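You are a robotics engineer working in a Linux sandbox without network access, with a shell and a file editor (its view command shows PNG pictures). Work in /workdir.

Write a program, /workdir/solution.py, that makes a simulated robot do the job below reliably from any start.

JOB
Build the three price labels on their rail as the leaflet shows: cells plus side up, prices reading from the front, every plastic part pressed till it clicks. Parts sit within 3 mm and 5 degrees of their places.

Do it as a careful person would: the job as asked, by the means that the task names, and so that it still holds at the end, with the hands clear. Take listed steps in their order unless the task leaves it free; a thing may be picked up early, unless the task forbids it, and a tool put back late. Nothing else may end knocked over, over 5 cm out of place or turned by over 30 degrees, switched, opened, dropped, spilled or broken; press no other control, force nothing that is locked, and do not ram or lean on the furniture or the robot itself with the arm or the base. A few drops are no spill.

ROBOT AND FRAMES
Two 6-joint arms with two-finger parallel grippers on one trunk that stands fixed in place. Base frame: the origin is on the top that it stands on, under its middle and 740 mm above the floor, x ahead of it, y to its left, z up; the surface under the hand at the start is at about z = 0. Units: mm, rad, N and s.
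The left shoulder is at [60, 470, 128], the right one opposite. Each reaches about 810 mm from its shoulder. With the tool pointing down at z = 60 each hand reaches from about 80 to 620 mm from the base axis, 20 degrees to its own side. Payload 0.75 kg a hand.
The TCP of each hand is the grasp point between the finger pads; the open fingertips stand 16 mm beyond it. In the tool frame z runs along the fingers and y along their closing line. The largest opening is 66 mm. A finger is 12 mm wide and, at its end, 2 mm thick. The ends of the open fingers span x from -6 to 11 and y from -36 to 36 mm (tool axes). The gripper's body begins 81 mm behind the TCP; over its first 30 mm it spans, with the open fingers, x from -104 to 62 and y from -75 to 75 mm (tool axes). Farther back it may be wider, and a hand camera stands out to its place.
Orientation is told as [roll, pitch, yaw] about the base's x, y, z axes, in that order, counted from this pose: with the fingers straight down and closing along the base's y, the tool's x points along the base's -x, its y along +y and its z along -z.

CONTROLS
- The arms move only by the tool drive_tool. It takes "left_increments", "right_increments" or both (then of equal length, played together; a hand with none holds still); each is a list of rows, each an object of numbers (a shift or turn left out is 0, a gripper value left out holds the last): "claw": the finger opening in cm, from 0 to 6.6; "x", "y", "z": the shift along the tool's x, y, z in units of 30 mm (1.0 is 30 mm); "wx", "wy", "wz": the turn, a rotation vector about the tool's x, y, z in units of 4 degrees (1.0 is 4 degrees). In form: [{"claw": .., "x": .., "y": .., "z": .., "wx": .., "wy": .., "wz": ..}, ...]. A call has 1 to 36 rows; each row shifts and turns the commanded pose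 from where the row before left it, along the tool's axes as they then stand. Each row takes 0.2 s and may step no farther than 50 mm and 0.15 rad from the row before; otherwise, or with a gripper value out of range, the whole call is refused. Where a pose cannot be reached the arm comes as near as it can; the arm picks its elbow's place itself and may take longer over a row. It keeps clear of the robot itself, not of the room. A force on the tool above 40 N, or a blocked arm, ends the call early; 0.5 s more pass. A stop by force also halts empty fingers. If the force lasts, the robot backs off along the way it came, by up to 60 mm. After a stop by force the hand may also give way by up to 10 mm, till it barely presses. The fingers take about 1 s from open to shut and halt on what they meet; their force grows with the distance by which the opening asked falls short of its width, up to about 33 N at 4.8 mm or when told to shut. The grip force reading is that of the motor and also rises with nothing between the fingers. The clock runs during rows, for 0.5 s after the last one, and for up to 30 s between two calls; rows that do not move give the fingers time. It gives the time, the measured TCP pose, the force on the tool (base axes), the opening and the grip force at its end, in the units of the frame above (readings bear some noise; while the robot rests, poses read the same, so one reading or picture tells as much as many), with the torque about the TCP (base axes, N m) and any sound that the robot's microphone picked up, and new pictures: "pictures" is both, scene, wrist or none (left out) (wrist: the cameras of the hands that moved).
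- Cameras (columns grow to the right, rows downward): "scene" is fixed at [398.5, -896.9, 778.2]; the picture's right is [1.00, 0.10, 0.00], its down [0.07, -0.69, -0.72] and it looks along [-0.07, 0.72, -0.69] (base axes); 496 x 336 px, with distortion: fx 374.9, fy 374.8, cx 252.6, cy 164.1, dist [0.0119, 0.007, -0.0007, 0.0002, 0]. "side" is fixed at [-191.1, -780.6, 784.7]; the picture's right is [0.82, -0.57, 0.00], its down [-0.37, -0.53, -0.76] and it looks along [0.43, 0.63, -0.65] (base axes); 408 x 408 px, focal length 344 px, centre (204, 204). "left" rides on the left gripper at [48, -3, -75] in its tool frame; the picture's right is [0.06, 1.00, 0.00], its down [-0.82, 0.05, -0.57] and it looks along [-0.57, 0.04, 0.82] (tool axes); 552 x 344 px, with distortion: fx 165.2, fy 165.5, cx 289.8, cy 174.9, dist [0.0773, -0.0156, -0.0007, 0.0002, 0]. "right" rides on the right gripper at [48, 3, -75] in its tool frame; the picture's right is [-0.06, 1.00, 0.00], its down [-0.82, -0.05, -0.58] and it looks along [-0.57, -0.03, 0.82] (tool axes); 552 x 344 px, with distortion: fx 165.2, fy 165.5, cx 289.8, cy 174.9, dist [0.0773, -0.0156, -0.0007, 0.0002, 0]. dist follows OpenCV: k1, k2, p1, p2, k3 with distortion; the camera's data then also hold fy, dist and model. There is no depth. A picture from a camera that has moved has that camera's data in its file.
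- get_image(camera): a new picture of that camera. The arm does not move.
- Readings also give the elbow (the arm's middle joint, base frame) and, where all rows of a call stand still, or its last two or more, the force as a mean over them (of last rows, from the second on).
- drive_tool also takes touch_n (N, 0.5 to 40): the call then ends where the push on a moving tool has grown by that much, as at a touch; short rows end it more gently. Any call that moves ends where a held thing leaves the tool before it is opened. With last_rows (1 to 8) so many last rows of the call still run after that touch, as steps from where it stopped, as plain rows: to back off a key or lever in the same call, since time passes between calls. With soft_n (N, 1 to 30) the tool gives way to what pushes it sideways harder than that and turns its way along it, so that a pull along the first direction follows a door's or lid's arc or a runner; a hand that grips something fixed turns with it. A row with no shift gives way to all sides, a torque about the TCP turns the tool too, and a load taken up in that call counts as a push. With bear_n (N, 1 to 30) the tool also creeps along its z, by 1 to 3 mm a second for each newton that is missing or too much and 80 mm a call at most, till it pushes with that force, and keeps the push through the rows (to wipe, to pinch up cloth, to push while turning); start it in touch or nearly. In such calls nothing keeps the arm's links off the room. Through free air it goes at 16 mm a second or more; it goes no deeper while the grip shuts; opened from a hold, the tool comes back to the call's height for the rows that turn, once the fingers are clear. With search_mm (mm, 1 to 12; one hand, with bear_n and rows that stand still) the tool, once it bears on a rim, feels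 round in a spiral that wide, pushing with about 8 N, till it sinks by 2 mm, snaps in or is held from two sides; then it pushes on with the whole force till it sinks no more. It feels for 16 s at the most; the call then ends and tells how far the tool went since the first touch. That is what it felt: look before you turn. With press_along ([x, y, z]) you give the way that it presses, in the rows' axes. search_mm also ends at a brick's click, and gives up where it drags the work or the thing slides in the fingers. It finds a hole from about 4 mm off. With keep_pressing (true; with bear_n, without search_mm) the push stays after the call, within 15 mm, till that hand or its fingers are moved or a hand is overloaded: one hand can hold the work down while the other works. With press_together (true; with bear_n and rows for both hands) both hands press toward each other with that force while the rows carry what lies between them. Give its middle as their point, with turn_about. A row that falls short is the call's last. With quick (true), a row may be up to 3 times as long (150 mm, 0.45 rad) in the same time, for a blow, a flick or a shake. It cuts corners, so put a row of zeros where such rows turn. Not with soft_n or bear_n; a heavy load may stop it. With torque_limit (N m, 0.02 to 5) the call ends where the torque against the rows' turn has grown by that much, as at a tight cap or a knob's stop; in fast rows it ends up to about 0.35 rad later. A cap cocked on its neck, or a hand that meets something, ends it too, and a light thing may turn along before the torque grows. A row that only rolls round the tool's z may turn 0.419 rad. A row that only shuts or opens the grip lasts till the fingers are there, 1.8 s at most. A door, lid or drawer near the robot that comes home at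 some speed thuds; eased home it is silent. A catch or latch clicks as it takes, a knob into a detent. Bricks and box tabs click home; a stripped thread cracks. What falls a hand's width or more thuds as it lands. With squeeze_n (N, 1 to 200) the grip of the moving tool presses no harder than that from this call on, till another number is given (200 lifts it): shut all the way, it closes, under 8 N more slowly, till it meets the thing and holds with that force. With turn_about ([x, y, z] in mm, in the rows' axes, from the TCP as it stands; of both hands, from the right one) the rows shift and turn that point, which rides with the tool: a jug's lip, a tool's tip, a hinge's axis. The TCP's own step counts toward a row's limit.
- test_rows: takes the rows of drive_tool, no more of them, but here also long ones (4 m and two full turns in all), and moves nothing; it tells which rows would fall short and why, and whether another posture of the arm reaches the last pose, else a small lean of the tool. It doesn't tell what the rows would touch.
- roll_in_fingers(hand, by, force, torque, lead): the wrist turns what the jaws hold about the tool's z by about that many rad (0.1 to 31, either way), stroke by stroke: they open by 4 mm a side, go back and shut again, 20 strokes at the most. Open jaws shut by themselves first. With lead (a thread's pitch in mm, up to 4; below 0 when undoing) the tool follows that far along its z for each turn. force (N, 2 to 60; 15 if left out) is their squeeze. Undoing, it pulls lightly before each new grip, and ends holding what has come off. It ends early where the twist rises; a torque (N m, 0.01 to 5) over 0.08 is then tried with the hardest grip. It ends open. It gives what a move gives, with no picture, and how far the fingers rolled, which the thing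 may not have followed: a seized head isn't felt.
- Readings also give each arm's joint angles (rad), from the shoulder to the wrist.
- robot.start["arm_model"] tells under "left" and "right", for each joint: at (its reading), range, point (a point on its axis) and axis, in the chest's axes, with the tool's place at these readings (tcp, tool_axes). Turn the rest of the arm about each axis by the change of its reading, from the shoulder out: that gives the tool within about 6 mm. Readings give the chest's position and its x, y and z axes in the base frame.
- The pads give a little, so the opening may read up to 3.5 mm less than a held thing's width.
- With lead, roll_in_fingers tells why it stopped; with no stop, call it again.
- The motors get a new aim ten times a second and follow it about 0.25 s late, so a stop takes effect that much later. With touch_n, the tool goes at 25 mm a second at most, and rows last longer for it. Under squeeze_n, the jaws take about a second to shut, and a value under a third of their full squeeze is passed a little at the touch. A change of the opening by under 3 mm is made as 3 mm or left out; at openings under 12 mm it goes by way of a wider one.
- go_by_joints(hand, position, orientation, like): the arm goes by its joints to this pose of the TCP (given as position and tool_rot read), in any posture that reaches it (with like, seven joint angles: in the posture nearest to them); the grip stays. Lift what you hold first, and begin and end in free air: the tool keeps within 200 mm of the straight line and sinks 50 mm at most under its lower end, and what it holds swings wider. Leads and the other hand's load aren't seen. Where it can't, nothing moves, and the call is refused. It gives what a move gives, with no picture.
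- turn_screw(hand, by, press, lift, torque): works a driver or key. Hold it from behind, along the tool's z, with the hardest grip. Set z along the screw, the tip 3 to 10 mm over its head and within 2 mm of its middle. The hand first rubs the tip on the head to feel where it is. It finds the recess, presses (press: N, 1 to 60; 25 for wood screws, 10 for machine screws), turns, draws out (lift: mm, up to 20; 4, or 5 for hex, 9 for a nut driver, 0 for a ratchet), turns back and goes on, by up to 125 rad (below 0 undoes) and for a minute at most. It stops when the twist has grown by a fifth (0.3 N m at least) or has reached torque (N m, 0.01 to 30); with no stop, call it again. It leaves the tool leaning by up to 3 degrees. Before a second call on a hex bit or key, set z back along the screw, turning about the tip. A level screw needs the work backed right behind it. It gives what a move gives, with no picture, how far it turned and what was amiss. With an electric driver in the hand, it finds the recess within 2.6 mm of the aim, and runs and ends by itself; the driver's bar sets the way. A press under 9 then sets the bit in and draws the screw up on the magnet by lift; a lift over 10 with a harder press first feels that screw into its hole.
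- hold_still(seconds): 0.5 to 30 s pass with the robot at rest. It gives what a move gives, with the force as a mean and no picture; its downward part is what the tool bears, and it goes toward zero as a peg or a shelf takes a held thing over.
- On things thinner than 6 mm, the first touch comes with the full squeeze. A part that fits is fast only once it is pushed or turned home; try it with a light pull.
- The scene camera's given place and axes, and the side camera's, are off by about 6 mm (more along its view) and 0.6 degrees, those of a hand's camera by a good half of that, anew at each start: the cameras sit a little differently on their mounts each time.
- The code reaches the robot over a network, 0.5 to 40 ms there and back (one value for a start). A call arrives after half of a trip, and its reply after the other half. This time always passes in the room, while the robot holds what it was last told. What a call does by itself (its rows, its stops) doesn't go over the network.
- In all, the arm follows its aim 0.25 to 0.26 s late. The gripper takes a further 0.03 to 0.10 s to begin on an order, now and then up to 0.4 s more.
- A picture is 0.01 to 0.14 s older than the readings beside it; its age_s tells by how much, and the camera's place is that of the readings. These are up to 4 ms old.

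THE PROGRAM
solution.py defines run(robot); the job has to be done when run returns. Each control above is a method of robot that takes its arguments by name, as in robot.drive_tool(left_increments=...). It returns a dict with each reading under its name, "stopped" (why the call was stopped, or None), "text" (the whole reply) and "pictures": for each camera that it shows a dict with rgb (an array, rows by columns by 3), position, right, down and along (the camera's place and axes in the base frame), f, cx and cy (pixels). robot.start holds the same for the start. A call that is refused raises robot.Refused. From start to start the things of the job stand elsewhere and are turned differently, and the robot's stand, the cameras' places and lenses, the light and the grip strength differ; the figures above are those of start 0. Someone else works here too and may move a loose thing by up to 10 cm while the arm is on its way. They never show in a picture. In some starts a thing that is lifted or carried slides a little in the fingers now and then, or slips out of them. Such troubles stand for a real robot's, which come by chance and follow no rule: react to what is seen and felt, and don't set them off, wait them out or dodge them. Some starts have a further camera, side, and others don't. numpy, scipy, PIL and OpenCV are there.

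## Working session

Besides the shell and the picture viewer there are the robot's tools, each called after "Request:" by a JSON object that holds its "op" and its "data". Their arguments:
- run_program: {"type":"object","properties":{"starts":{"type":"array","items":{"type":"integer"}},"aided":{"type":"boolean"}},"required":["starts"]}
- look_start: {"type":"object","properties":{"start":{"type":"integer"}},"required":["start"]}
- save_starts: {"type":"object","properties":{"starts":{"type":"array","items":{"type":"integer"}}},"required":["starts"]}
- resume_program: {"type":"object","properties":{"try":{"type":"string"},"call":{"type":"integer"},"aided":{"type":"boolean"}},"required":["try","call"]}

Start 0 reads:
time_s: 0.0
left_position: [331.2, 123.3, 241.5]
left_tool_rot: [0.016, 0.014, -0.005]
left_force: [-0.3, -0.6, -0.4]
left_torque: [0.02, 0.01, 0.02]
left_grip_width: 65.9
left_gripper_force: 0.0
left_joint angles: [0.906, 0.309, 0.0, 1.108, 0.002, 1.745, 0.901]
left_elbow: [151.0, 352.8, 396.1]
right_position: [327.3, -130.3, 251.5]
right_tool_rot: [-0.015, 0.014, 0.005]
right_force: [-0.1, 0.0, 0.2]
right_torque: [-0.01, 0.0, 0.0]
right_grip_width: 65.9
right_gripper_force: 0.1
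right_joint angles: [0.902, 0.283, 0.0, 1.115, 0.002, 1.765, 0.897]
right_elbow: [147.1, -358.8, 400.1]
chest position: [0.3, 0.1, 127.9]
chest axes: [[1.0, 0.0004, 0.0], [-0.0004, 1.0, 0.0], [0.0, 0.0, 1.0]]
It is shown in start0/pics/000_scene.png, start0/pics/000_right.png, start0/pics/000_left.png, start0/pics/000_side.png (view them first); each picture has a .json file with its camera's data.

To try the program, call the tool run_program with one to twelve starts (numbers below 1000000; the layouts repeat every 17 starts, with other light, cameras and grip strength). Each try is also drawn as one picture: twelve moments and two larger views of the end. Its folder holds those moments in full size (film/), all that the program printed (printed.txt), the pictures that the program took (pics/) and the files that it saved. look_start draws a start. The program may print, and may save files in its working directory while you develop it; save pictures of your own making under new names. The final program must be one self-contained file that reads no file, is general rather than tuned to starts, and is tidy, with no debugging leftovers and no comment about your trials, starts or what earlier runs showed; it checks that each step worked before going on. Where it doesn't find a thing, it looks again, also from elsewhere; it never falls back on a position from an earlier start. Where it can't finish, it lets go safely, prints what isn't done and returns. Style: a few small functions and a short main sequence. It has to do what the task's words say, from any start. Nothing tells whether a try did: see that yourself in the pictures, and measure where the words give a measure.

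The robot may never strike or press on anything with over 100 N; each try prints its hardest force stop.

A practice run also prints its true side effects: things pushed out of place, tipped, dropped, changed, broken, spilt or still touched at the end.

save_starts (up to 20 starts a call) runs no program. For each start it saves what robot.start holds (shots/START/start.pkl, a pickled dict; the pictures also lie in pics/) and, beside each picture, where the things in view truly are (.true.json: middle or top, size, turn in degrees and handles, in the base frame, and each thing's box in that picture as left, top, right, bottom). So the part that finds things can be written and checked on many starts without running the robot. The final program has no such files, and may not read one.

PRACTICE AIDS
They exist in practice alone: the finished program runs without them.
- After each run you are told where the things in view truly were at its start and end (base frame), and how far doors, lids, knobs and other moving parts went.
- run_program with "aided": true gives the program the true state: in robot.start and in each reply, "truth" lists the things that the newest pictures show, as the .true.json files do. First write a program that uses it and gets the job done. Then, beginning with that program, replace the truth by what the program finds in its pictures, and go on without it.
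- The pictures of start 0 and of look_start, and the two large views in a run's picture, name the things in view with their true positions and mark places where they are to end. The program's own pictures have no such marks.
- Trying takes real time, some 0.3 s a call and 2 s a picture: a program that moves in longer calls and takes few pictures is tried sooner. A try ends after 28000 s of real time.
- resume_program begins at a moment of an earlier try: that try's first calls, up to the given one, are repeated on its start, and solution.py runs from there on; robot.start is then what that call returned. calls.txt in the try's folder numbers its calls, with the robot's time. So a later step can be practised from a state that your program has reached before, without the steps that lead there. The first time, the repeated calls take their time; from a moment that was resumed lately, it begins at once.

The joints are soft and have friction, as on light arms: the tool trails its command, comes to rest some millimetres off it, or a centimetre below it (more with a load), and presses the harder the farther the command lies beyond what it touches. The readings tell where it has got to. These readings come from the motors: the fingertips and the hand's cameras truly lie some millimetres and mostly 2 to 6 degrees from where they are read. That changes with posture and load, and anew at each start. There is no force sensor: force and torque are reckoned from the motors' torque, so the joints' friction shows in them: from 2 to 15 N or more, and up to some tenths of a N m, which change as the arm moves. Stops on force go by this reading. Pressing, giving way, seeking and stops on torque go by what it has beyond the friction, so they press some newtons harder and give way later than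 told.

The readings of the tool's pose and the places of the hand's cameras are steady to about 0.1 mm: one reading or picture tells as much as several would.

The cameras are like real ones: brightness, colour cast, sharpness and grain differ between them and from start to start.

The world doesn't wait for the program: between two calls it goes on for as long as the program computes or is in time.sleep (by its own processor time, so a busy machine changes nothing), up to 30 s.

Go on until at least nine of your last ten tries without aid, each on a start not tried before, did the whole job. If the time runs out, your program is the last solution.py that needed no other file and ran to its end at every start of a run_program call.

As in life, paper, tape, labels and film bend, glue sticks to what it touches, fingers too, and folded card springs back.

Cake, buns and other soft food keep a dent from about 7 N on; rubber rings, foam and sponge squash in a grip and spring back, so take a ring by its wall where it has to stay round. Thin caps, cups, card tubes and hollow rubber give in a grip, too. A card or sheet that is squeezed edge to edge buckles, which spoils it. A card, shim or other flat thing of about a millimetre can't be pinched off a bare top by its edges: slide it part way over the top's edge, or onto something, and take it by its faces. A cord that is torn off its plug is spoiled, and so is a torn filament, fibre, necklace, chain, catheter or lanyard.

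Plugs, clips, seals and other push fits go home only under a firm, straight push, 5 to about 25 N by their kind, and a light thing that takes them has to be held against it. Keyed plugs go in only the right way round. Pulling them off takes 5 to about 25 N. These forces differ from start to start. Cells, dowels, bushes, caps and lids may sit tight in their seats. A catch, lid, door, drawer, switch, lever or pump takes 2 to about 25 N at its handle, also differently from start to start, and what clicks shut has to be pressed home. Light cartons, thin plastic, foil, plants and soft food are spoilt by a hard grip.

```bash
cd /workdir; ls -laR . | head -50; nproc; free -g; python3 -c "import cv2, numpy, scipy; print(cv2.__version__, numpy.__version__, scipy.__version__)"; pip list 2>/dev/null
```

```text
.:
total 16
drwxr-xr-x  4 agent agent 4096 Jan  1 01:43 .
drwxr-xr-x 22 root  root  4096 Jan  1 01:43 ..
drwxr-xr-x  2 agent agent 4096 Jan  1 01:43 pics
drwxr-xr-x  3 agent agent 4096 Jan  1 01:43 start0

./pics:
total 8
drwxr-xr-x 2 agent agent 4096 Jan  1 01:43 .
drwxr-xr-x 4 agent agent 4096 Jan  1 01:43 ..

./start0:
total 12
drwxr-xr-x 3 agent agent 4096 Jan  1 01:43 .
drwxr-xr-x 4 agent agent 4096 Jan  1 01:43 ..
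drwxr-xr-x 2 agent agent 4096 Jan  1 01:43 pics

./start0/pics:
total 1072
drwxr-xr-x 2 agent agent   4096 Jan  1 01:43 .
drwxr-xr-x 3 agent agent   4096 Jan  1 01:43 ..
-rw-r--r-- 1 agent agent    273 Jan  1  1970 000_left.json
-rw-r--r-- 1 agent agent 299553 Jan  1  1970 000_left.png
-rw-r--r-- 1 agent agent    274 Jan  1  1970 000_right.json
-rw-r--r-- 1 agent agent 273380 Jan  1  1970 000_right.png
-rw-r--r-- 1 agent agent    272 Jan  1  1970 000_scene.json
-rw-r--r-- 1 agent agent 239439 Jan  1  1970 000_scene.png
-rw-r--r-- 1 agent agent    194 Jan  1  1970 000_side.json
-rw-r--r-- 1 agent agent 252846 Jan  1  1970 000_side.png
2
               total        used        free      shared  buff/cache   available
Mem:               3           0           3           0           0           3
Swap:              0           0           0
4.12.0 2.3.5 1.16.1
```

View /workdir/start0/pics/000_scene.png

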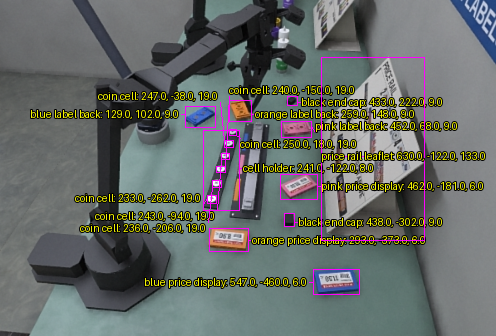

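View /workdir/start0/pics/000_right.png

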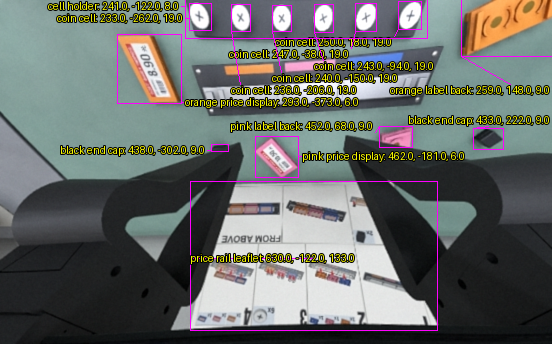

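View /workdir/start0/pics/000_left.png

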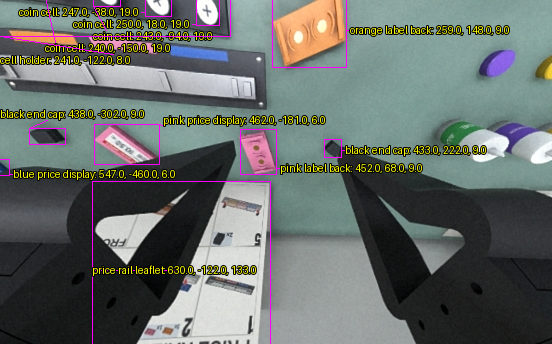

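View /workdir/start0/pics/000_side.png

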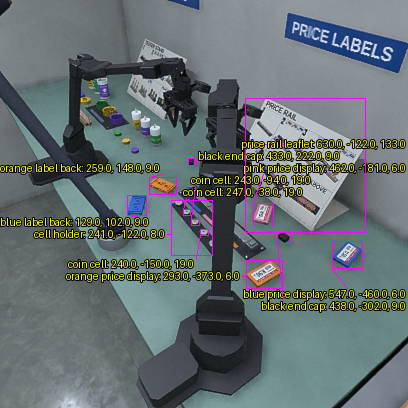

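Request:
{"op": "save_starts", "data": {"starts": [0,1,2,3,4,5,6,7,8,9,10,11,12,13,14,15,16]}}

```text
shots/0: start.pkl, pics/000_scene.true.json, pics/000_right.true.json, pics/000_left.true.json, pics/000_side.true.json
shots/1: start.pkl, pics/000_scene.true.json, pics/000_right.true.json, pics/000_left.true.json, pics/000_side.true.json
shots/2: start.pkl, pics/000_scene.true.json, pics/000_right.true.json, pics/000_left.true.json, pics/000_side.true.json
shots/3: start.pkl, pics/000_scene.true.json, pics/000_right.true.json, pics/000_left.true.json, pics/000_side.true.json
shots/4: start.pkl, pics/000_scene.true.json, pics/000_right.true.json, pics/000_left.true.json, pics/000_side.true.json
shots/5: start.pkl, pics/000_scene.true.json, pics/000_right.true.json, pics/000_left.true.json, pics/000_side.true.json
shots/6: start.pkl, pics/000_scene.true.json, pics/000_right.true.json, pics/000_left.true.json, pics/000_side.true.json
shots/7: start.pkl, pics/000_scene.true.json, pics/000_right.true.json, pics/000_left.true.json, pics/000_side.true.json
shots/8: start.pkl, pics/000_scene.true.json, pics/000_right.true.json, pics/000_left.true.json, pics/000_side.true.json
shots/9: start.pkl, pics/000_scene.true.json, pics/000_right.true.json, pics/000_left.true.json, pics/000_side.true.json
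shots/10: start.pkl, pics/000_scene.true.json, pics/000_right.true.json, pics/000_left.true.json, pics/000_side.true.json
shots/11: start.pkl, pics/000_scene.true.json, pics/000_right.true.json, pics/000_left.true.json, pics/000_side.true.json
shots/12: start.pkl, pics/000_scene.true.json, pics/000_right.true.json, pics/000_left.true.json, pics/000_side.true.json
shots/13: start.pkl, pics/000_scene.true.json, pics/000_right.true.json, pics/000_left.true.json, pics/000_side.true.json
shots/14: start.pkl, pics/000_scene.true.json, pics/000_right.true.json, pics/000_left.true.json, pics/000_side.true.json
shots/15: start.pkl, pics/000_scene.true.json, pics/000_right.true.json, pics/000_left.true.json, pics/000_side.true.json
shots/16: start.pkl, pics/000_scene.true.json, pics/000_right.true.json, pics/000_left.true.json, pics/000_side.true.json
```

```bash
cd /workdir; cat start0/pics/*.json; echo; ls -R shots | head -40; python3 --version; python3 -m pip list 2>/dev/null; python3 -c "help('modules')" 2>/dev/null | tail -80; which gcc g++ cc
```

```text
{"position": [284.8, 119.6, 315.9], "right": [-0.0559, 0.9982, 0.0182], "down": [0.8258, 0.036, 0.5628], "along": [0.5611, 0.0465, -0.8264], "f": 165.2, "cx": 289.8, "cy": 174.9, "fy": 165.5, "dist": [0.0773, -0.0156, -0.0007, 0.0002, 0], "model": "radial", "age_s": 0.094}{"position": [280.1, -126.4, 326.8], "right": [0.053, 0.9984, -0.0158], "down": [0.8254, -0.035, 0.5634], "along": [0.562, -0.0428, -0.8261], "f": 165.2, "cx": 289.8, "cy": 174.9, "fy": 165.5, "dist": [0.0773, -0.0156, -0.0007, 0.0002, 0], "model": "radial", "age_s": 0.114}{"position": [398.5, -896.9, 778.2], "right": [0.9952, 0.0977, 0.0], "down": [0.0679, -0.6916, -0.7191], "along": [-0.0703, 0.7157, -0.6949], "f": 374.9, "cx": 252.6, "cy": 164.1, "fy":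 374.8, "dist": [0.0119, 0.007, -0.0007, 0.0002, 0], "model": "radial", "age_s": 0.094}{"position": [-191.1, -780.6, 784.7], "right": [0.8249, -0.5652, 0.0], "down": [-0.3657, -0.5337, -0.7625], "along": [0.431, 0.629, -0.647], "f": 343.8, "cx": 204.0, "cy": 204.0, "age_s": 0.085}
shots:
0
1
10
11
12
13
14
15
16
2
3
4
5
6
7
8
9

shots/0:
pics
start.pkl

shots/0/pics:
000_left.json
000_left.png
000_left.true.json
000_right.json
000_right.png
000_right.true.json
000_scene.json
000_scene.png
000_scene.true.json
000_side.json
000_side.png
000_side.true.json

shots/1:
pics
start.pkl
Python 3.13.15
__future__          _string             fileinput           resource
__hello__           _strptime           fnmatch             rlcompleter
__phello__          _struct             fractions           robot_link
_abc                _suggestions        fsspec              runpy
_aix_support        _symtable           ftplib              sched
_android_support    _sysconfig          functools           scipy
_apple_support      _sysconfigdata__linux_x86_64-linux-gnu gc                  secrets
_ast                _testbuffer         genericpath         select
_asyncio            _testcapi           getopt              selectors
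_bisect             _testclinic         getpass             shelve
_blake2             _testclinic_limited gettext             shlex
_bz2                _testexternalinspection glfw                shutil
_codecs             _testimportmultiple glob                signal
_codecs_cn          _testinternalcapi   graphlib            site
_codecs_hk          _testlimitedcapi    grp                 smtplib
_codecs_iso2022     _testmultiphase     gzip                socket
_codecs_jp          _testsinglephase    hashlib             socketserver
_codecs_kr          _thread             heapq               sqlite3
_codecs_tw          _threading_local    hmac                sre_compile
_collections        _tokenize           html                sre_constants
_collections_abc    _tracemalloc        http                sre_parse
_colorize           _typing             idlelib             ssl
_compat_pickle      _uuid               imaplib             stat
_compression        _warnings           importlib           statistics
_contextvars        _weakref            importlib_resources string
_csv                _weakrefset         inspect             stringprep
_ctypes             _xxtestfuzz         io                  struct
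_ctypes_test        _zoneinfo           ipaddress           subprocess
_curses             abc                 itertools           symtable
_curses_panel       absl                json                sys
_datetime           antigravity         keyword             sysconfig
_dbm                argparse            linecache           syslog
_decimal            array               locale              tabnanny
_elementtree        ast                 logging             tarfile
_functools          asyncio             lzma                tempfile
_gdbm               atexit              mailbox             termios
_hashlib            base64              marshal             test
_heapq              bdb                 math                textwrap
_imp                binascii            mimetypes           this
_interpchannels     bisect              mmap                threading
_interpqueues       builtins            modulefinder        time
_interpreters       bz2                 mujoco              timeit
_io                 cProfile            multiprocessing     tkinter
_ios_support        calendar            netrc               token
_json               cmath               ntpath              tokenize
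_locale             cmd                 nturl2path          tomllib
_lsprof             code                numbers             trace
_lzma               codecs              numpy               traceback
_markupbase         codeop              opcode              tracemalloc
_md5                collections         operator            tty
_multibytecodec     colorsys            optparse            turtle
_multiprocessing    compileall          os                  turtledemo
_opcode             concurrent          pathlib             types
_opcode_metadata    configparser        pdb                 typing
_operator           contextlib          pickle              typing_extensions
_osx_support        contextvars         pickletools         unicodedata
_pickle             copy                pkgutil             unittest
_posixshmem         copyreg             platform            urllib
_posixsubprocess    csv                 plistlib            uuid
_py_abc             ctypes              poplib              venv
_pydatetime         curses              posix               warnings
_pydecimal          cv2                 posixpath           wave
_pyio               dataclasses         pprint              weakref
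_pylong             datetime            profile             webbrowser
_pyrepl             dbm                 pstats              wsgiref
_queue              decimal             pty                 xml
_random             difflib             pwd                 xmlrpc
_sha1               dis                 py_compile          xxlimited
_sha2               doctest             pyclbr              xxlimited_35
_sha3               email               pydoc               xxsubtype
_signal             encodings           pydoc_data          zipapp
_sitebuiltins       ensurepip           pyexpat             zipfile
_socket             enum                queue               zipimport
_sqlite3            errno               quopri              zipp
_sre                etils               random              zlib
_ssl                faulthandler        re                  zoneinfo

Enter any module name to get more help.  Or, type "modules spam" to search
for modules whose name or summary contain the string "spam".
which: no gcc in (/usr/local/sbin:/usr/local/bin:/usr/sbin:/usr/bin:/sbin:/bin)
which: no g++ in (/usr/local/sbin:/usr/local/bin:/usr/sbin:/usr/bin:/sbin:/bin)
which: no cc in (/usr/local/sbin:/usr/local/bin:/usr/sbin:/usr/bin:/sbin:/bin)
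```

```bash
cd /workdir; python3 -c "
import pickle, json
s=pickle.load(open('shots/0/start.pkl','rb'))
for k,v in s.items():
    if k=='pictures':
        for c,p in v.items(): print(c,{a:(b.shape if hasattr(b,'shape') else b) for a,b in p.items()})
    else: print(k, v)
for t in json.load(open('shots/0/pics/000_scene.true.json')): print(t)
"; cat shots/0/pics/000_right.true.json
```

```text
stopped None
text time_s: 0.0
left_position: [331.2, 123.3, 241.5]
left_tool_rot: [0.016, 0.014, -0.005]
left_force: [-0.3, -0.6, -0.4]
left_torque: [0.02, 0.01, 0.02]
left_grip_width: 65.9
left_gripper_force: 0.0
left_joint angles: [0.906, 0.309, 0.0, 1.108, 0.002, 1.745, 0.901]
left_elbow: [151.0, 352.8, 396.1]
right_position: [327.3, -130.3, 251.5]
right_tool_rot: [-0.015, 0.014, 0.005]
right_force: [-0.1, 0.0, 0.2]
right_torque: [-0.01, 0.0, 0.0]
right_grip_width: 65.9
right_gripper_force: 0.1
right_joint angles: [0.902, 0.283, 0.0, 1.115, 0.002, 1.765, 0.897]
right_elbow: [147.1, -358.8, 400.1]
chest position: [0.3, 0.1, 127.9]
chest axes: [[1.0, 0.0004, 0.0], [-0.0004, 1.0, 0.0], [0.0, 0.0, 1.0]]
time_s 0.0
left_position [331.2, 123.3, 241.5]
left_tool_rot [0.016, 0.014, -0.005]
left_force [-0.3, -0.6, -0.4]
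left_torque [0.02, 0.01, 0.02]
left_grip_width 65.9
left_gripper_force 0.0
left_joint angles [0.906, 0.309, 0.0, 1.108, 0.002, 1.745, 0.901]
left_elbow [151.0, 352.8, 396.1]
right_position [327.3, -130.3, 251.5]
right_tool_rot [-0.015, 0.014, 0.005]
right_force [-0.1, 0.0, 0.2]
right_torque [-0.01, 0.0, 0.0]
right_grip_width 65.9
right_gripper_force 0.1
right_joint angles [0.902, 0.283, 0.0, 1.115, 0.002, 1.765, 0.897]
right_elbow [147.1, -358.8, 400.1]
chest position [0.3, 0.1, 127.9]
chest axes [[1.0, 0.0004, 0.0], [-0.0004, 1.0, 0.0], [0.0, 0.0, 1.0]]
scene {'position': (3,), 'right': (3,), 'down': (3,), 'along': (3,), 'f': 374.9, 'cx': 252.6, 'cy': 164.1, 'fy': 374.8, 'dist': (5,), 'model': 'radial', 'age_s': 0.094, 'rgb': (336, 496, 3)}
right {'position': (3,), 'right': (3,), 'down': (3,), 'along': (3,), 'f': 165.2, 'cx': 289.8, 'cy': 174.9, 'fy': 165.5, 'dist': (5,), 'model': 'radial', 'age_s': 0.114, 'rgb': (344, 552, 3)}
left {'position': (3,), 'right': (3,), 'down': (3,), 'along': (3,), 'f': 165.2, 'cx': 289.8, 'cy': 174.9, 'fy': 165.5, 'dist': (5,), 'model': 'radial', 'age_s': 0.094, 'rgb': (344, 552, 3)}
side {'position': (3,), 'right': (3,), 'down': (3,), 'along': (3,), 'f': 343.8, 'cx': 204.0, 'cy': 204.0, 'age_s': 0.085, 'rgb': (408, 408, 3)}
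arm_model {'left': {'at': [0.9067, 0.30962, 0.0, 1.10863, 0.00175, 1.74585, 0.90111], 'range': [[-3.05433, 3.05433], [-1.81514, 1.22173], [0.0, 0.0], [0.03491, 3.10669], [-3.05433, 3.05433], [-1.8326, 2.19911], [-3.05433, 3.05433]], 'point': [[60.0, 470.0, -48.0], [60.0, 470.0, 0.0], [60.0, 470.0, 0.0], [151.3, 353.4, 267.6], [273.1, 197.7, 298.1], [334.1, 119.9, 313.3], [332.5, 121.6, 208.5]], 'axis': [[0.0, 0.0, -1.0], [0.7874, 0.6164, 0.0], [0.0, 0.0, 0.0], [0.7874, 0.6164, 0.0], [-0.6092, 0.7783, -0.1521], [0.7876, 0.6162, -0.0016], [0.015, -0.0165, 0.9998]], 'slides': [False, False, False, False, False, False, False], 'tcp': [331.1, 123.2, 113.6], 'tool_axes': [[-0.9999, 0.0049, 0.0143], [0.0051, 0.9999, 0.0165], [-0.0142, 0.0165, -0.9998]]}, 'right': {'at': [0.90321, 0.28239, 0.0, 1.11544, 0.00157, 1.76505, 0.89692], 'range': [[-3.05433, 3.05433], [-1.81514, 1.22173], [0.0, 0.0], [0.03491, 3.10669], [-3.05433, 3.05433], [-1.8326, 2.19911], [-3.05433, 3.05433]], 'point': [[60.0, -470.0, -48.0], [60.0, -470.0, 0.0], [60.0, -470.0, 0.0], [147.2, -359.4, 271.5], [269.1, -204.7, 306.0], [330.1, -127.3, 323.2], [328.6, -129.0, 218.5]], 'axis': [[0.0, 0.0, 1.0], [-0.7853, 0.6191, 0.0], [0.0, 0.0, 0.0], [-0.7853, 0.6191, 0.0], [0.6099, 0.7736, 0.1721], [-0.7855, 0.6189, 0.0015], [-0.0144, -0.0158, -0.9998]], 'slides': [False, False, False, False, False, False, False], 'tcp': [327.3, -130.5, 123.5], 'tool_axes': [[-0.9999, -0.0056, 0.0137], [-0.0058, 0.9999, -0.0157], [-0.0136, -0.0158, -0.9998]]}}
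time_s
things
{"time_s": 0.0, "things": [{"name": "coin cell", "centre": [250.0, 18.0, 19.0], "size": [24.0, 24.0, 5.0], "yaw": -94.0, "tilt": 0, "foot_top_z": [16.0, 21.0], "box": [398, 1, 421, 29]}, {"name": "coin cell", "centre": [247.0, -38.0, 19.0], "size": [24.0, 24.0, 5.0], "yaw": -69.0, "tilt": 0, "foot_top_z": [16.0, 21.0], "box": [355, 3, 376, 31]}, {"name": "coin cell", "centre": [243.0, -94.0, 19.0], "size": [24.0, 24.0, 5.0], "yaw": -69.0, "tilt": 0, "foot_top_z": [16.0, 21.0], "box": [314, 4, 333, 32]}, {"name": "coin cell", "centre": [240.0, -150.0, 19.0], "size": [24.0, 24.0, 5.0], "yaw": -44.0, "tilt": 0, "foot_top_z": [16.0, 21.0], "box": [272, 5, 291, 31]}, {"name": "coin cell", "centre": [236.0, -206.0, 19.0], "size": [24.0, 24.0, 5.0], "yaw": -44.0, "tilt": 0, "foot_top_z": [16.0, 21.0], "box": [231, 4, 250, 31]}, {"name": "coin cell", "centre": [233.0, -262.0, 19.0], "size": [24.0, 24.0, 5.0], "yaw": -19.0, "tilt": 0, "foot_top_z": [16.0, 21.0], "box": [189, 3, 211, 30]}, {"name": "blue label back", "centre": [129.0, 102.0, 9.0], "size": [90.0, 50.0, 18.0], "yaw": -127.0, "tilt": 0, "foot_top_z": [0.0, 19.0]}, {"name": "blue price display", "centre": [547.0, -460.0, 6.0], "size": [90.0, 50.0, 11.0], "yaw": -169.0, "tilt": 0, "foot_top_z": [0.0, 11.0]}, {"name": "pink label back", "centre": [452.0, 68.0, 9.0], "size": [90.0, 50.0, 18.0], "yaw": 15.0, "tilt": 0, "foot_top_z": [0.0, 19.0], "box": [379, 126, 412, 147]}, {"name": "pink price display", "centre": [462.0, -181.0, 6.0], "size": [90.0, 50.0, 11.0], "yaw": -144.0, "tilt": 0, "foot_top_z": [0.0, 11.0], "box": [255, 136, 298, 177]}, {"name": "orange label back", "centre": [259.0, 148.0, 9.0], "size": [90.0, 50.0, 18.0], "yaw": 112.0, "tilt": 0, "foot_top_z": [0.0, 19.0], "box": [461, -12, 560, 56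]}, {"name": "orange price display", "centre": [293.0, -373.0, 6.0], "size": [90.0, 50.0, 11.0], "yaw": 179.0, "tilt": 0, "foot_top_z": [0.0, 11.0], "box": [117, 34, 181, 103]}, {"name": "black end cap", "centre": [433.0, 222.0, 9.0], "size": [22.0, 30.0, 17.0], "yaw": 145.0, "tilt": 0, "foot_top_z": [0.0, 17.0], "box": [473, 128, 503, 149]}, {"name": "black end cap", "centre": [438.0, -302.0, 9.0], "size": [22.0, 30.0, 17.0], "yaw": -175.0, "tilt": 0, "foot_top_z": [0.0, 17.0], "box": [211, 144, 228, 151]}, {"name": "cell holder", "centre": [241.0, -122.0, 8.0], "size": [320.0, 40.0, 16.0], "yaw": -94.0, "tilt": 0, "foot_top_z": [0.0, 16.0], "box": [185, -5, 427, 38]}, {"name": "price rail leaflet", "centre": [630.0, -122.0, 133.0], "size": [420.0, 193.0, 265.0], "yaw": -90.0, "tilt": 0, "foot_top_z": [0.0, 265.0], "box": [190, 181, 437, 330]}]}
```

Request:
{"op": "look_start", "data": {"start": 1}}

```text
time_s: 0.0
left_position: [343.0, 82.2, 216.0]
left_tool_rot: [0.019, 0.014, -0.005]
left_force: [0.4, -1.2, -0.1]
left_torque: [-0.03, -0.03, 0.03]
left_grip_width: 65.9
left_gripper_force: 0.1
left_joint angles: [0.941, 0.469, 0.0, 0.944, 0.0, 1.752, 0.934]
left_elbow: [171.2, 317.8, 369.1]
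right_position: [325.3, -134.9, 217.4]
right_tool_rot: [-0.017, 0.014, 0.007]
right_force: [0.9, 0.1, 0.2]
right_torque: [0.05, 0.01, -0.01]
right_grip_width: 65.9
right_gripper_force: 0.1
right_joint angles: [0.902, 0.25, 0.0, 1.278, 0.0, 1.637, 0.895]
right_elbow: [141.9, -366.9, 404.0]
chest position: [0.1, -0.2, 128.2]
chest axes: [[1.0, 0.0, 0.0], [0.0, 1.0, 0.0], [0.0, 0.0, 1.0]]
pictures: runs/002_start1/pics/000_scene.png, runs/002_start1/pics/000_right.png, runs/002_start1/pics/000_left.png, runs/002_start1/pics/000_side.png
```

```bash
cd /workdir; mkdir -p dev v; cat > dev/mont.py <<'E'
import sys, cv2, numpy as np
def mont(files, out, cols=2, scale=1.0, labels=None):
    ims=[cv2.imread(f) if isinstance(f,str) else f for f in files]
    ims=[cv2.resize(i,None,fx=scale,fy=scale,interpolation=cv2.INTER_CUBIC) if scale!=1 else i for i in ims]
    h=max(i.shape[0] for i in ims); w=max(i.shape[1] for i in ims)
    rows=(len(ims)+cols-1)//cols
    M=np.zeros((rows*h,cols*w,3),np.uint8)
    for k,i in enumerate(ims):
        r,c=divmod(k,cols); M[r*h:r*h+i.shape[0],c*w:c*w+i.shape[1]]=i
        lab = labels[k] if labels else (files[k][-28:] if isinstance(files[k],str) else '')
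        cv2.putText(M,lab,(c*w+3,r*h+12),0,0.4,(0,255,255),1)
    cv2.imwrite(out,M)
if __name__=='__main__':
    mont(sys.argv[4:],sys.argv[1],int(sys.argv[2]),float(sys.argv[3]))
E
python3 dev/mont.py v/a.png 2 1.7 shots/0/pics/000_{scene,side,left,right}.png
python3 dev/mont.py v/b.png 4 1 shots/{1,2,3,4,5,6,7,8,9,10,11,12,13,14,15,16}/pics/000_scene.png
python3 -c "
import json
for s in range(17):
    print(s)
    for t in json.load(open(f'shots/{s}/pics/000_scene.true.json'))['things']:
        if 'coin' in t['name']: continue
        print('   ',t['name'],t['centre'],t['yaw'],t['tilt'], end=';')
    print()
"
```

```text
0
    blue label back [129.0, 102.0, 9.0] -127.0 0;    blue price display [547.0, -460.0, 6.0] -169.0 0;    pink label back [452.0, 68.0, 9.0] 15.0 0;    pink price display [462.0, -181.0, 6.0] -144.0 0;    orange label back [259.0, 148.0, 9.0] 112.0 0;    orange price display [293.0, -373.0, 6.0] 179.0 0;    black end cap [433.0, 222.0, 9.0] 145.0 0;    black end cap [438.0, -302.0, 9.0] -175.0 0;    cell holder [241.0, -122.0, 8.0] -94.0 0;    price rail leaflet [630.0, -122.0, 133.0] -90.0 0;
1
    blue label back [435.0, 27.0, 9.0] -2.0 0;    blue price display [209.0, -318.0, 6.0] 90.0 0;    pink label back [255.0, 272.0, 9.0] -89.0 0;    pink price display [545.0, -296.0, 6.0] -91.0 0;    orange label back [444.0, 263.0, 9.0] -71.0 0;    orange price display [312.0, -375.0, 6.0] 64.0 0;    black end cap [465.0, 100.0, 9.0] 73.0 0;    black end cap [253.0, -197.0, 9.0] -11.0 0;    cell holder [200.0, -32.0, 8.0] -90.0 0;    price rail leaflet [623.0, 20.0, 133.0] -93.0 0;
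2
    blue label back [201.0, 203.0, 9.0] -55.0 0;    blue price display [368.0, -348.0, 6.0] 103.0 0;    pink label back [312.0, 135.0, 9.0] 96.0 0;    pink price display [236.0, -508.0, 6.0] -105.0 0;    orange label back [122.0, 28.0, 9.0] 92.0 0;    orange price display [468.0, -468.0, 6.0] -128.0 0;    black end cap [379.0, -105.0, 9.0] -77.0 0;    black end cap [380.0, -226.0, 9.0] 38.0 0;    purple banded wipes roll [340.0, 475.0, 51.0] 50.0 0;    green banded wipes roll [340.0, 385.0, 51.0] -90.0 0;
3
    blue label back [374.0, 264.0, 9.0] -170.0 0;    blue price display [415.0, -212.0, 6.0] 79.0 0;    pink label back [384.0, 19.0, 9.0] 131.0 0;    pink price display [69.0, -304.0, 6.0] -134.0 0;    orange label back [157.0, 299.0, 9.0] 20.0 0;    orange price display [323.0, -441.0, 6.0] 7.0 0;    black end cap [419.0, 113.0, 9.0] 86.0 0;    black end cap [443.0, -377.0, 9.0] 22.0 0;    cell holder [167.0, -112.0, 8.0] -91.0 0;    price rail leaflet [574.0, -41.0, 133.0] -89.0 0;
4
    blue label back [443.0, 346.0, 9.0] -53.0 0;    blue price display [447.0, -71.0, 6.0] 30.0 0;    pink label back [146.0, 330.0, 9.0] 86.0 0;    pink price display [228.0, -244.0, 6.0] 124.0 0;    orange label back [452.0, 55.0, 9.0] -112.0 0;    orange price display [339.0, -259.0, 6.0] -71.0 0;    black end cap [275.0, 361.0, 9.0] -140.0 0;    black end cap [599.0, -205.0, 9.0] 172.0 0;    cell holder [234.0, 42.0, 8.0] -100.0 0;    price rail leaflet [618.0, 109.0, 133.0] -88.0 0;
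5
    blue label back [392.0, 220.0, 9.0] 82.0 0;    blue price display [422.0, -281.0, 6.0] 27.0 0;    pink label back [525.0, 371.0, 9.0] -64.0 0;    pink price display [157.0, -294.0, 6.0] -129.0 0;    orange label back [53.0, 268.0, 9.0] 48.0 0;    orange price display [394.0, -30.0, 6.0] -179.0 0;    black end cap [255.0, 270.0, 9.0] 82.0 0;    black end cap [221.0, -385.0, 9.0] 160.0 0;    cell holder [130.0, 22.0, 8.0] -88.0 0;    price rail leaflet [570.0, 35.0, 133.0] -92.0 0;
6
    blue label back [230.0, 319.0, 9.0] 33.0 0;    blue price display [313.0, -280.0, 6.0] 9.0 0;    pink label back [539.0, 383.0, 9.0] 18.0 0;    pink price display [230.0, -420.0, 6.0] -114.0 0;    orange label back [365.0, 335.0, 9.0] 64.0 0;    orange price display [442.0, 31.0, 6.0] -88.0 0;    black end cap [184.0, 466.0, 9.0] 172.0 0;    black end cap [76.0, -80.0, 9.0] -175.0 0;    cell holder [261.0, -62.0, 8.0] -91.0 0;    price rail leaflet [612.0, -18.0, 133.0] -93.0 0;
7
    blue label back [375.0, 305.0, 9.0] -139.0 0;    blue price display [444.0, -323.0, 6.0] 168.0 0;    pink label back [248.0, 163.0, 9.0] -176.0 0;    pink price display [326.0, -402.0, 6.0] -119.0 0;    orange label back [225.0, 298.0, 9.0] -171.0 0;    orange price display [180.0, -578.0, 6.0] -150.0 0;    black end cap [527.0, 227.0, 9.0] 143.0 0;    black end cap [223.0, -391.0, 9.0] 173.0 0;    cell holder [196.0, -98.0, 8.0] -83.0 0;    price rail leaflet [520.0, -46.0, 133.0] -94.0 0;
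8
    blue label back [201.0, 85.0, 9.0] -125.0 0;    blue price display [434.0, -499.0, 6.0] 25.0 0;    pink label back [314.0, 106.0, 9.0] -60.0 0;    pink price display [124.0, -317.0, 6.0] 133.0 0;    orange label back [364.0, 248.0, 9.0] -16.0 0;    orange price display [427.0, -188.0, 6.0] -116.0 0;    black end cap [422.0, -68.0, 9.0] -67.0 0;    black end cap [264.0, -445.0, 9.0] 60.0 0;    cell holder [255.0, -152.0, 8.0] -88.0 0;    price rail leaflet [600.0, -119.0, 133.0] -87.0 0;
9
    blue label back [411.0, 56.0, 9.0] -84.0 0;    blue price display [353.0, -509.0, 6.0] -42.0 0;    pink label back [170.0, 291.0, 9.0] 80.0 0;    pink price display [85.0, -308.0, 6.0] 92.0 0;    orange label back [165.0, 94.0, 9.0] -9.0 0;    orange price display [428.0, -181.0, 6.0] -6.0 0;    black end cap [270.0, 253.0, 9.0] 49.0 0;    black end cap [447.0, -395.0, 9.0] -132.0 0;    cell holder [186.0, -117.0, 8.0] -78.0 0;    price rail leaflet [604.0, -138.0, 133.0] -91.0 0;
10
    blue label back [438.0, 112.0, 9.0] -78.0 0;    blue price display [262.0, -459.0, 6.0] 43.0 0;    pink label back [203.0, 310.0, 9.0] 26.0 0;    pink price display [342.0, -332.0, 6.0] 165.0 0;    orange label back [560.0, 250.0, 9.0] -120.0 0;    orange price display [560.0, -344.0, 6.0] 84.0 0;    black end cap [389.0, 308.0, 9.0] 104.0 0;    black end cap [409.0, -18.0, 9.0] -36.0 0;    cell holder [216.0, -95.0, 8.0] -72.0 0;    price rail leaflet [608.0, -42.0, 133.0] -91.0 0;
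11
    blue label back [299.0, 148.0, 9.0] 178.0 0;    blue price display [146.0, -631.0, 6.0] 159.0 0;    pink label back [416.0, 42.0, 9.0] 78.0 0;    pink price display [418.0, -279.0, 6.0] 66.0 0;    orange label back [354.0, 239.0, 9.0] -152.0 0;    orange price display [264.0, -479.0, 6.0] 97.0 0;    black end cap [37.0, 84.0, 9.0] 63.0 0;    black end cap [360.0, -405.0, 9.0] -94.0 0;    price rail leaflet [577.0, -177.0, 133.0] -90.0 0;    cell holder [154.0, -113.0, 8.0] -78.0 0;
12
    blue label back [336.0, -76.0, 9.0] -75.0 0;    blue price display [355.0, -459.0, 6.0] 13.0 0;    pink label back [185.0, 186.0, 9.0] -146.0 0;    pink price display [346.0, -351.0, 6.0] 8.0 0;    orange label back [293.0, 283.0, 9.0] -94.0 0;    orange price display [360.0, -218.0, 6.0] 1.0 0;    black end cap [174.0, 291.0, 9.0] 174.0 0;    black end cap [186.0, -514.0, 9.0] -37.0 0;    price rail leaflet [529.0, -123.0, 133.0] -89.0 0;    cell holder [129.0, -66.0, 8.0] -102.0 0;
13
    blue label back [457.0, 315.0, 9.0] 147.0 0;    blue price display [328.0, -423.0, 6.0] 41.0 0;    pink label back [134.0, 267.0, 9.0] -157.0 0;    pink price display [232.0, -297.0, 6.0] 35.0 0;    orange label back [464.0, 134.0, 9.0] -119.0 0;    orange price display [452.0, -177.0, 6.0] -2.0 0;    black end cap [67.0, 166.0, 9.0] -11.0 0;    black end cap [568.0, -353.0, 9.0] 55.0 0;    cell holder [178.0, -18.0, 8.0] -68.0 0;    price rail leaflet [626.0, -6.0, 133.0] -91.0 0;
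14
    blue label back [429.0, 296.0, 9.0] 59.0 0;    blue price display [551.0, -375.0, 6.0] -144.0 0;    pink label back [457.0, 165.0, 9.0] -163.0 0;    pink price display [217.0, -441.0, 6.0] 114.0 0;    orange label back [247.0, 335.0, 9.0] 85.0 0;    orange price display [345.0, -270.0, 6.0] 23.0 0;    black end cap [130.0, 111.0, 9.0] -155.0 0;    black end cap [427.0, -120.0, 9.0] 88.0 0;    cell holder [254.0, 64.0, 8.0] -95.0 0;    price rail leaflet [626.0, -34.0, 133.0] -89.0 0;
15
    blue label back [319.0, 212.0, 9.0] -180.0 0;    blue price display [439.0, -352.0, 6.0] 164.0 0;    pink label back [439.0, 1.0, 9.0] -157.0 0;    pink price display [239.0, -343.0, 6.0] 0.0 0;    orange label back [471.0, 252.0, 9.0] -126.0 0;    orange price display [423.0, -192.0, 6.0] -104.0 0;    black end cap [66.0, 128.0, 9.0] -74.0 0;    black end cap [105.0, -183.0, 9.0] -165.0 0;    cell holder [179.0, -31.0, 8.0] -94.0 0;    price rail leaflet [606.0, -110.0, 133.0] -91.0 0;
16
    blue label back [367.0, 463.0, 9.0] 44.0 0;    blue price display [434.0, -60.0, 6.0] -30.0 0;    pink label back [453.0, 170.0, 9.0] 79.0 0;    pink price display [277.0, -369.0, 6.0] -174.0 0;    orange label back [381.0, 344.0, 9.0] 163.0 0;    orange price display [496.0, -233.0, 6.0] 170.0 0;    black end cap [210.0, 278.0, 9.0] -23.0 0;    black end cap [71.0, -86.0, 9.0] 133.0 0;    cell holder [203.0, 43.0, 8.0] -102.0 0;    green banded wipes roll [390.0, 585.0, 51.0] -90.0 0;
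```

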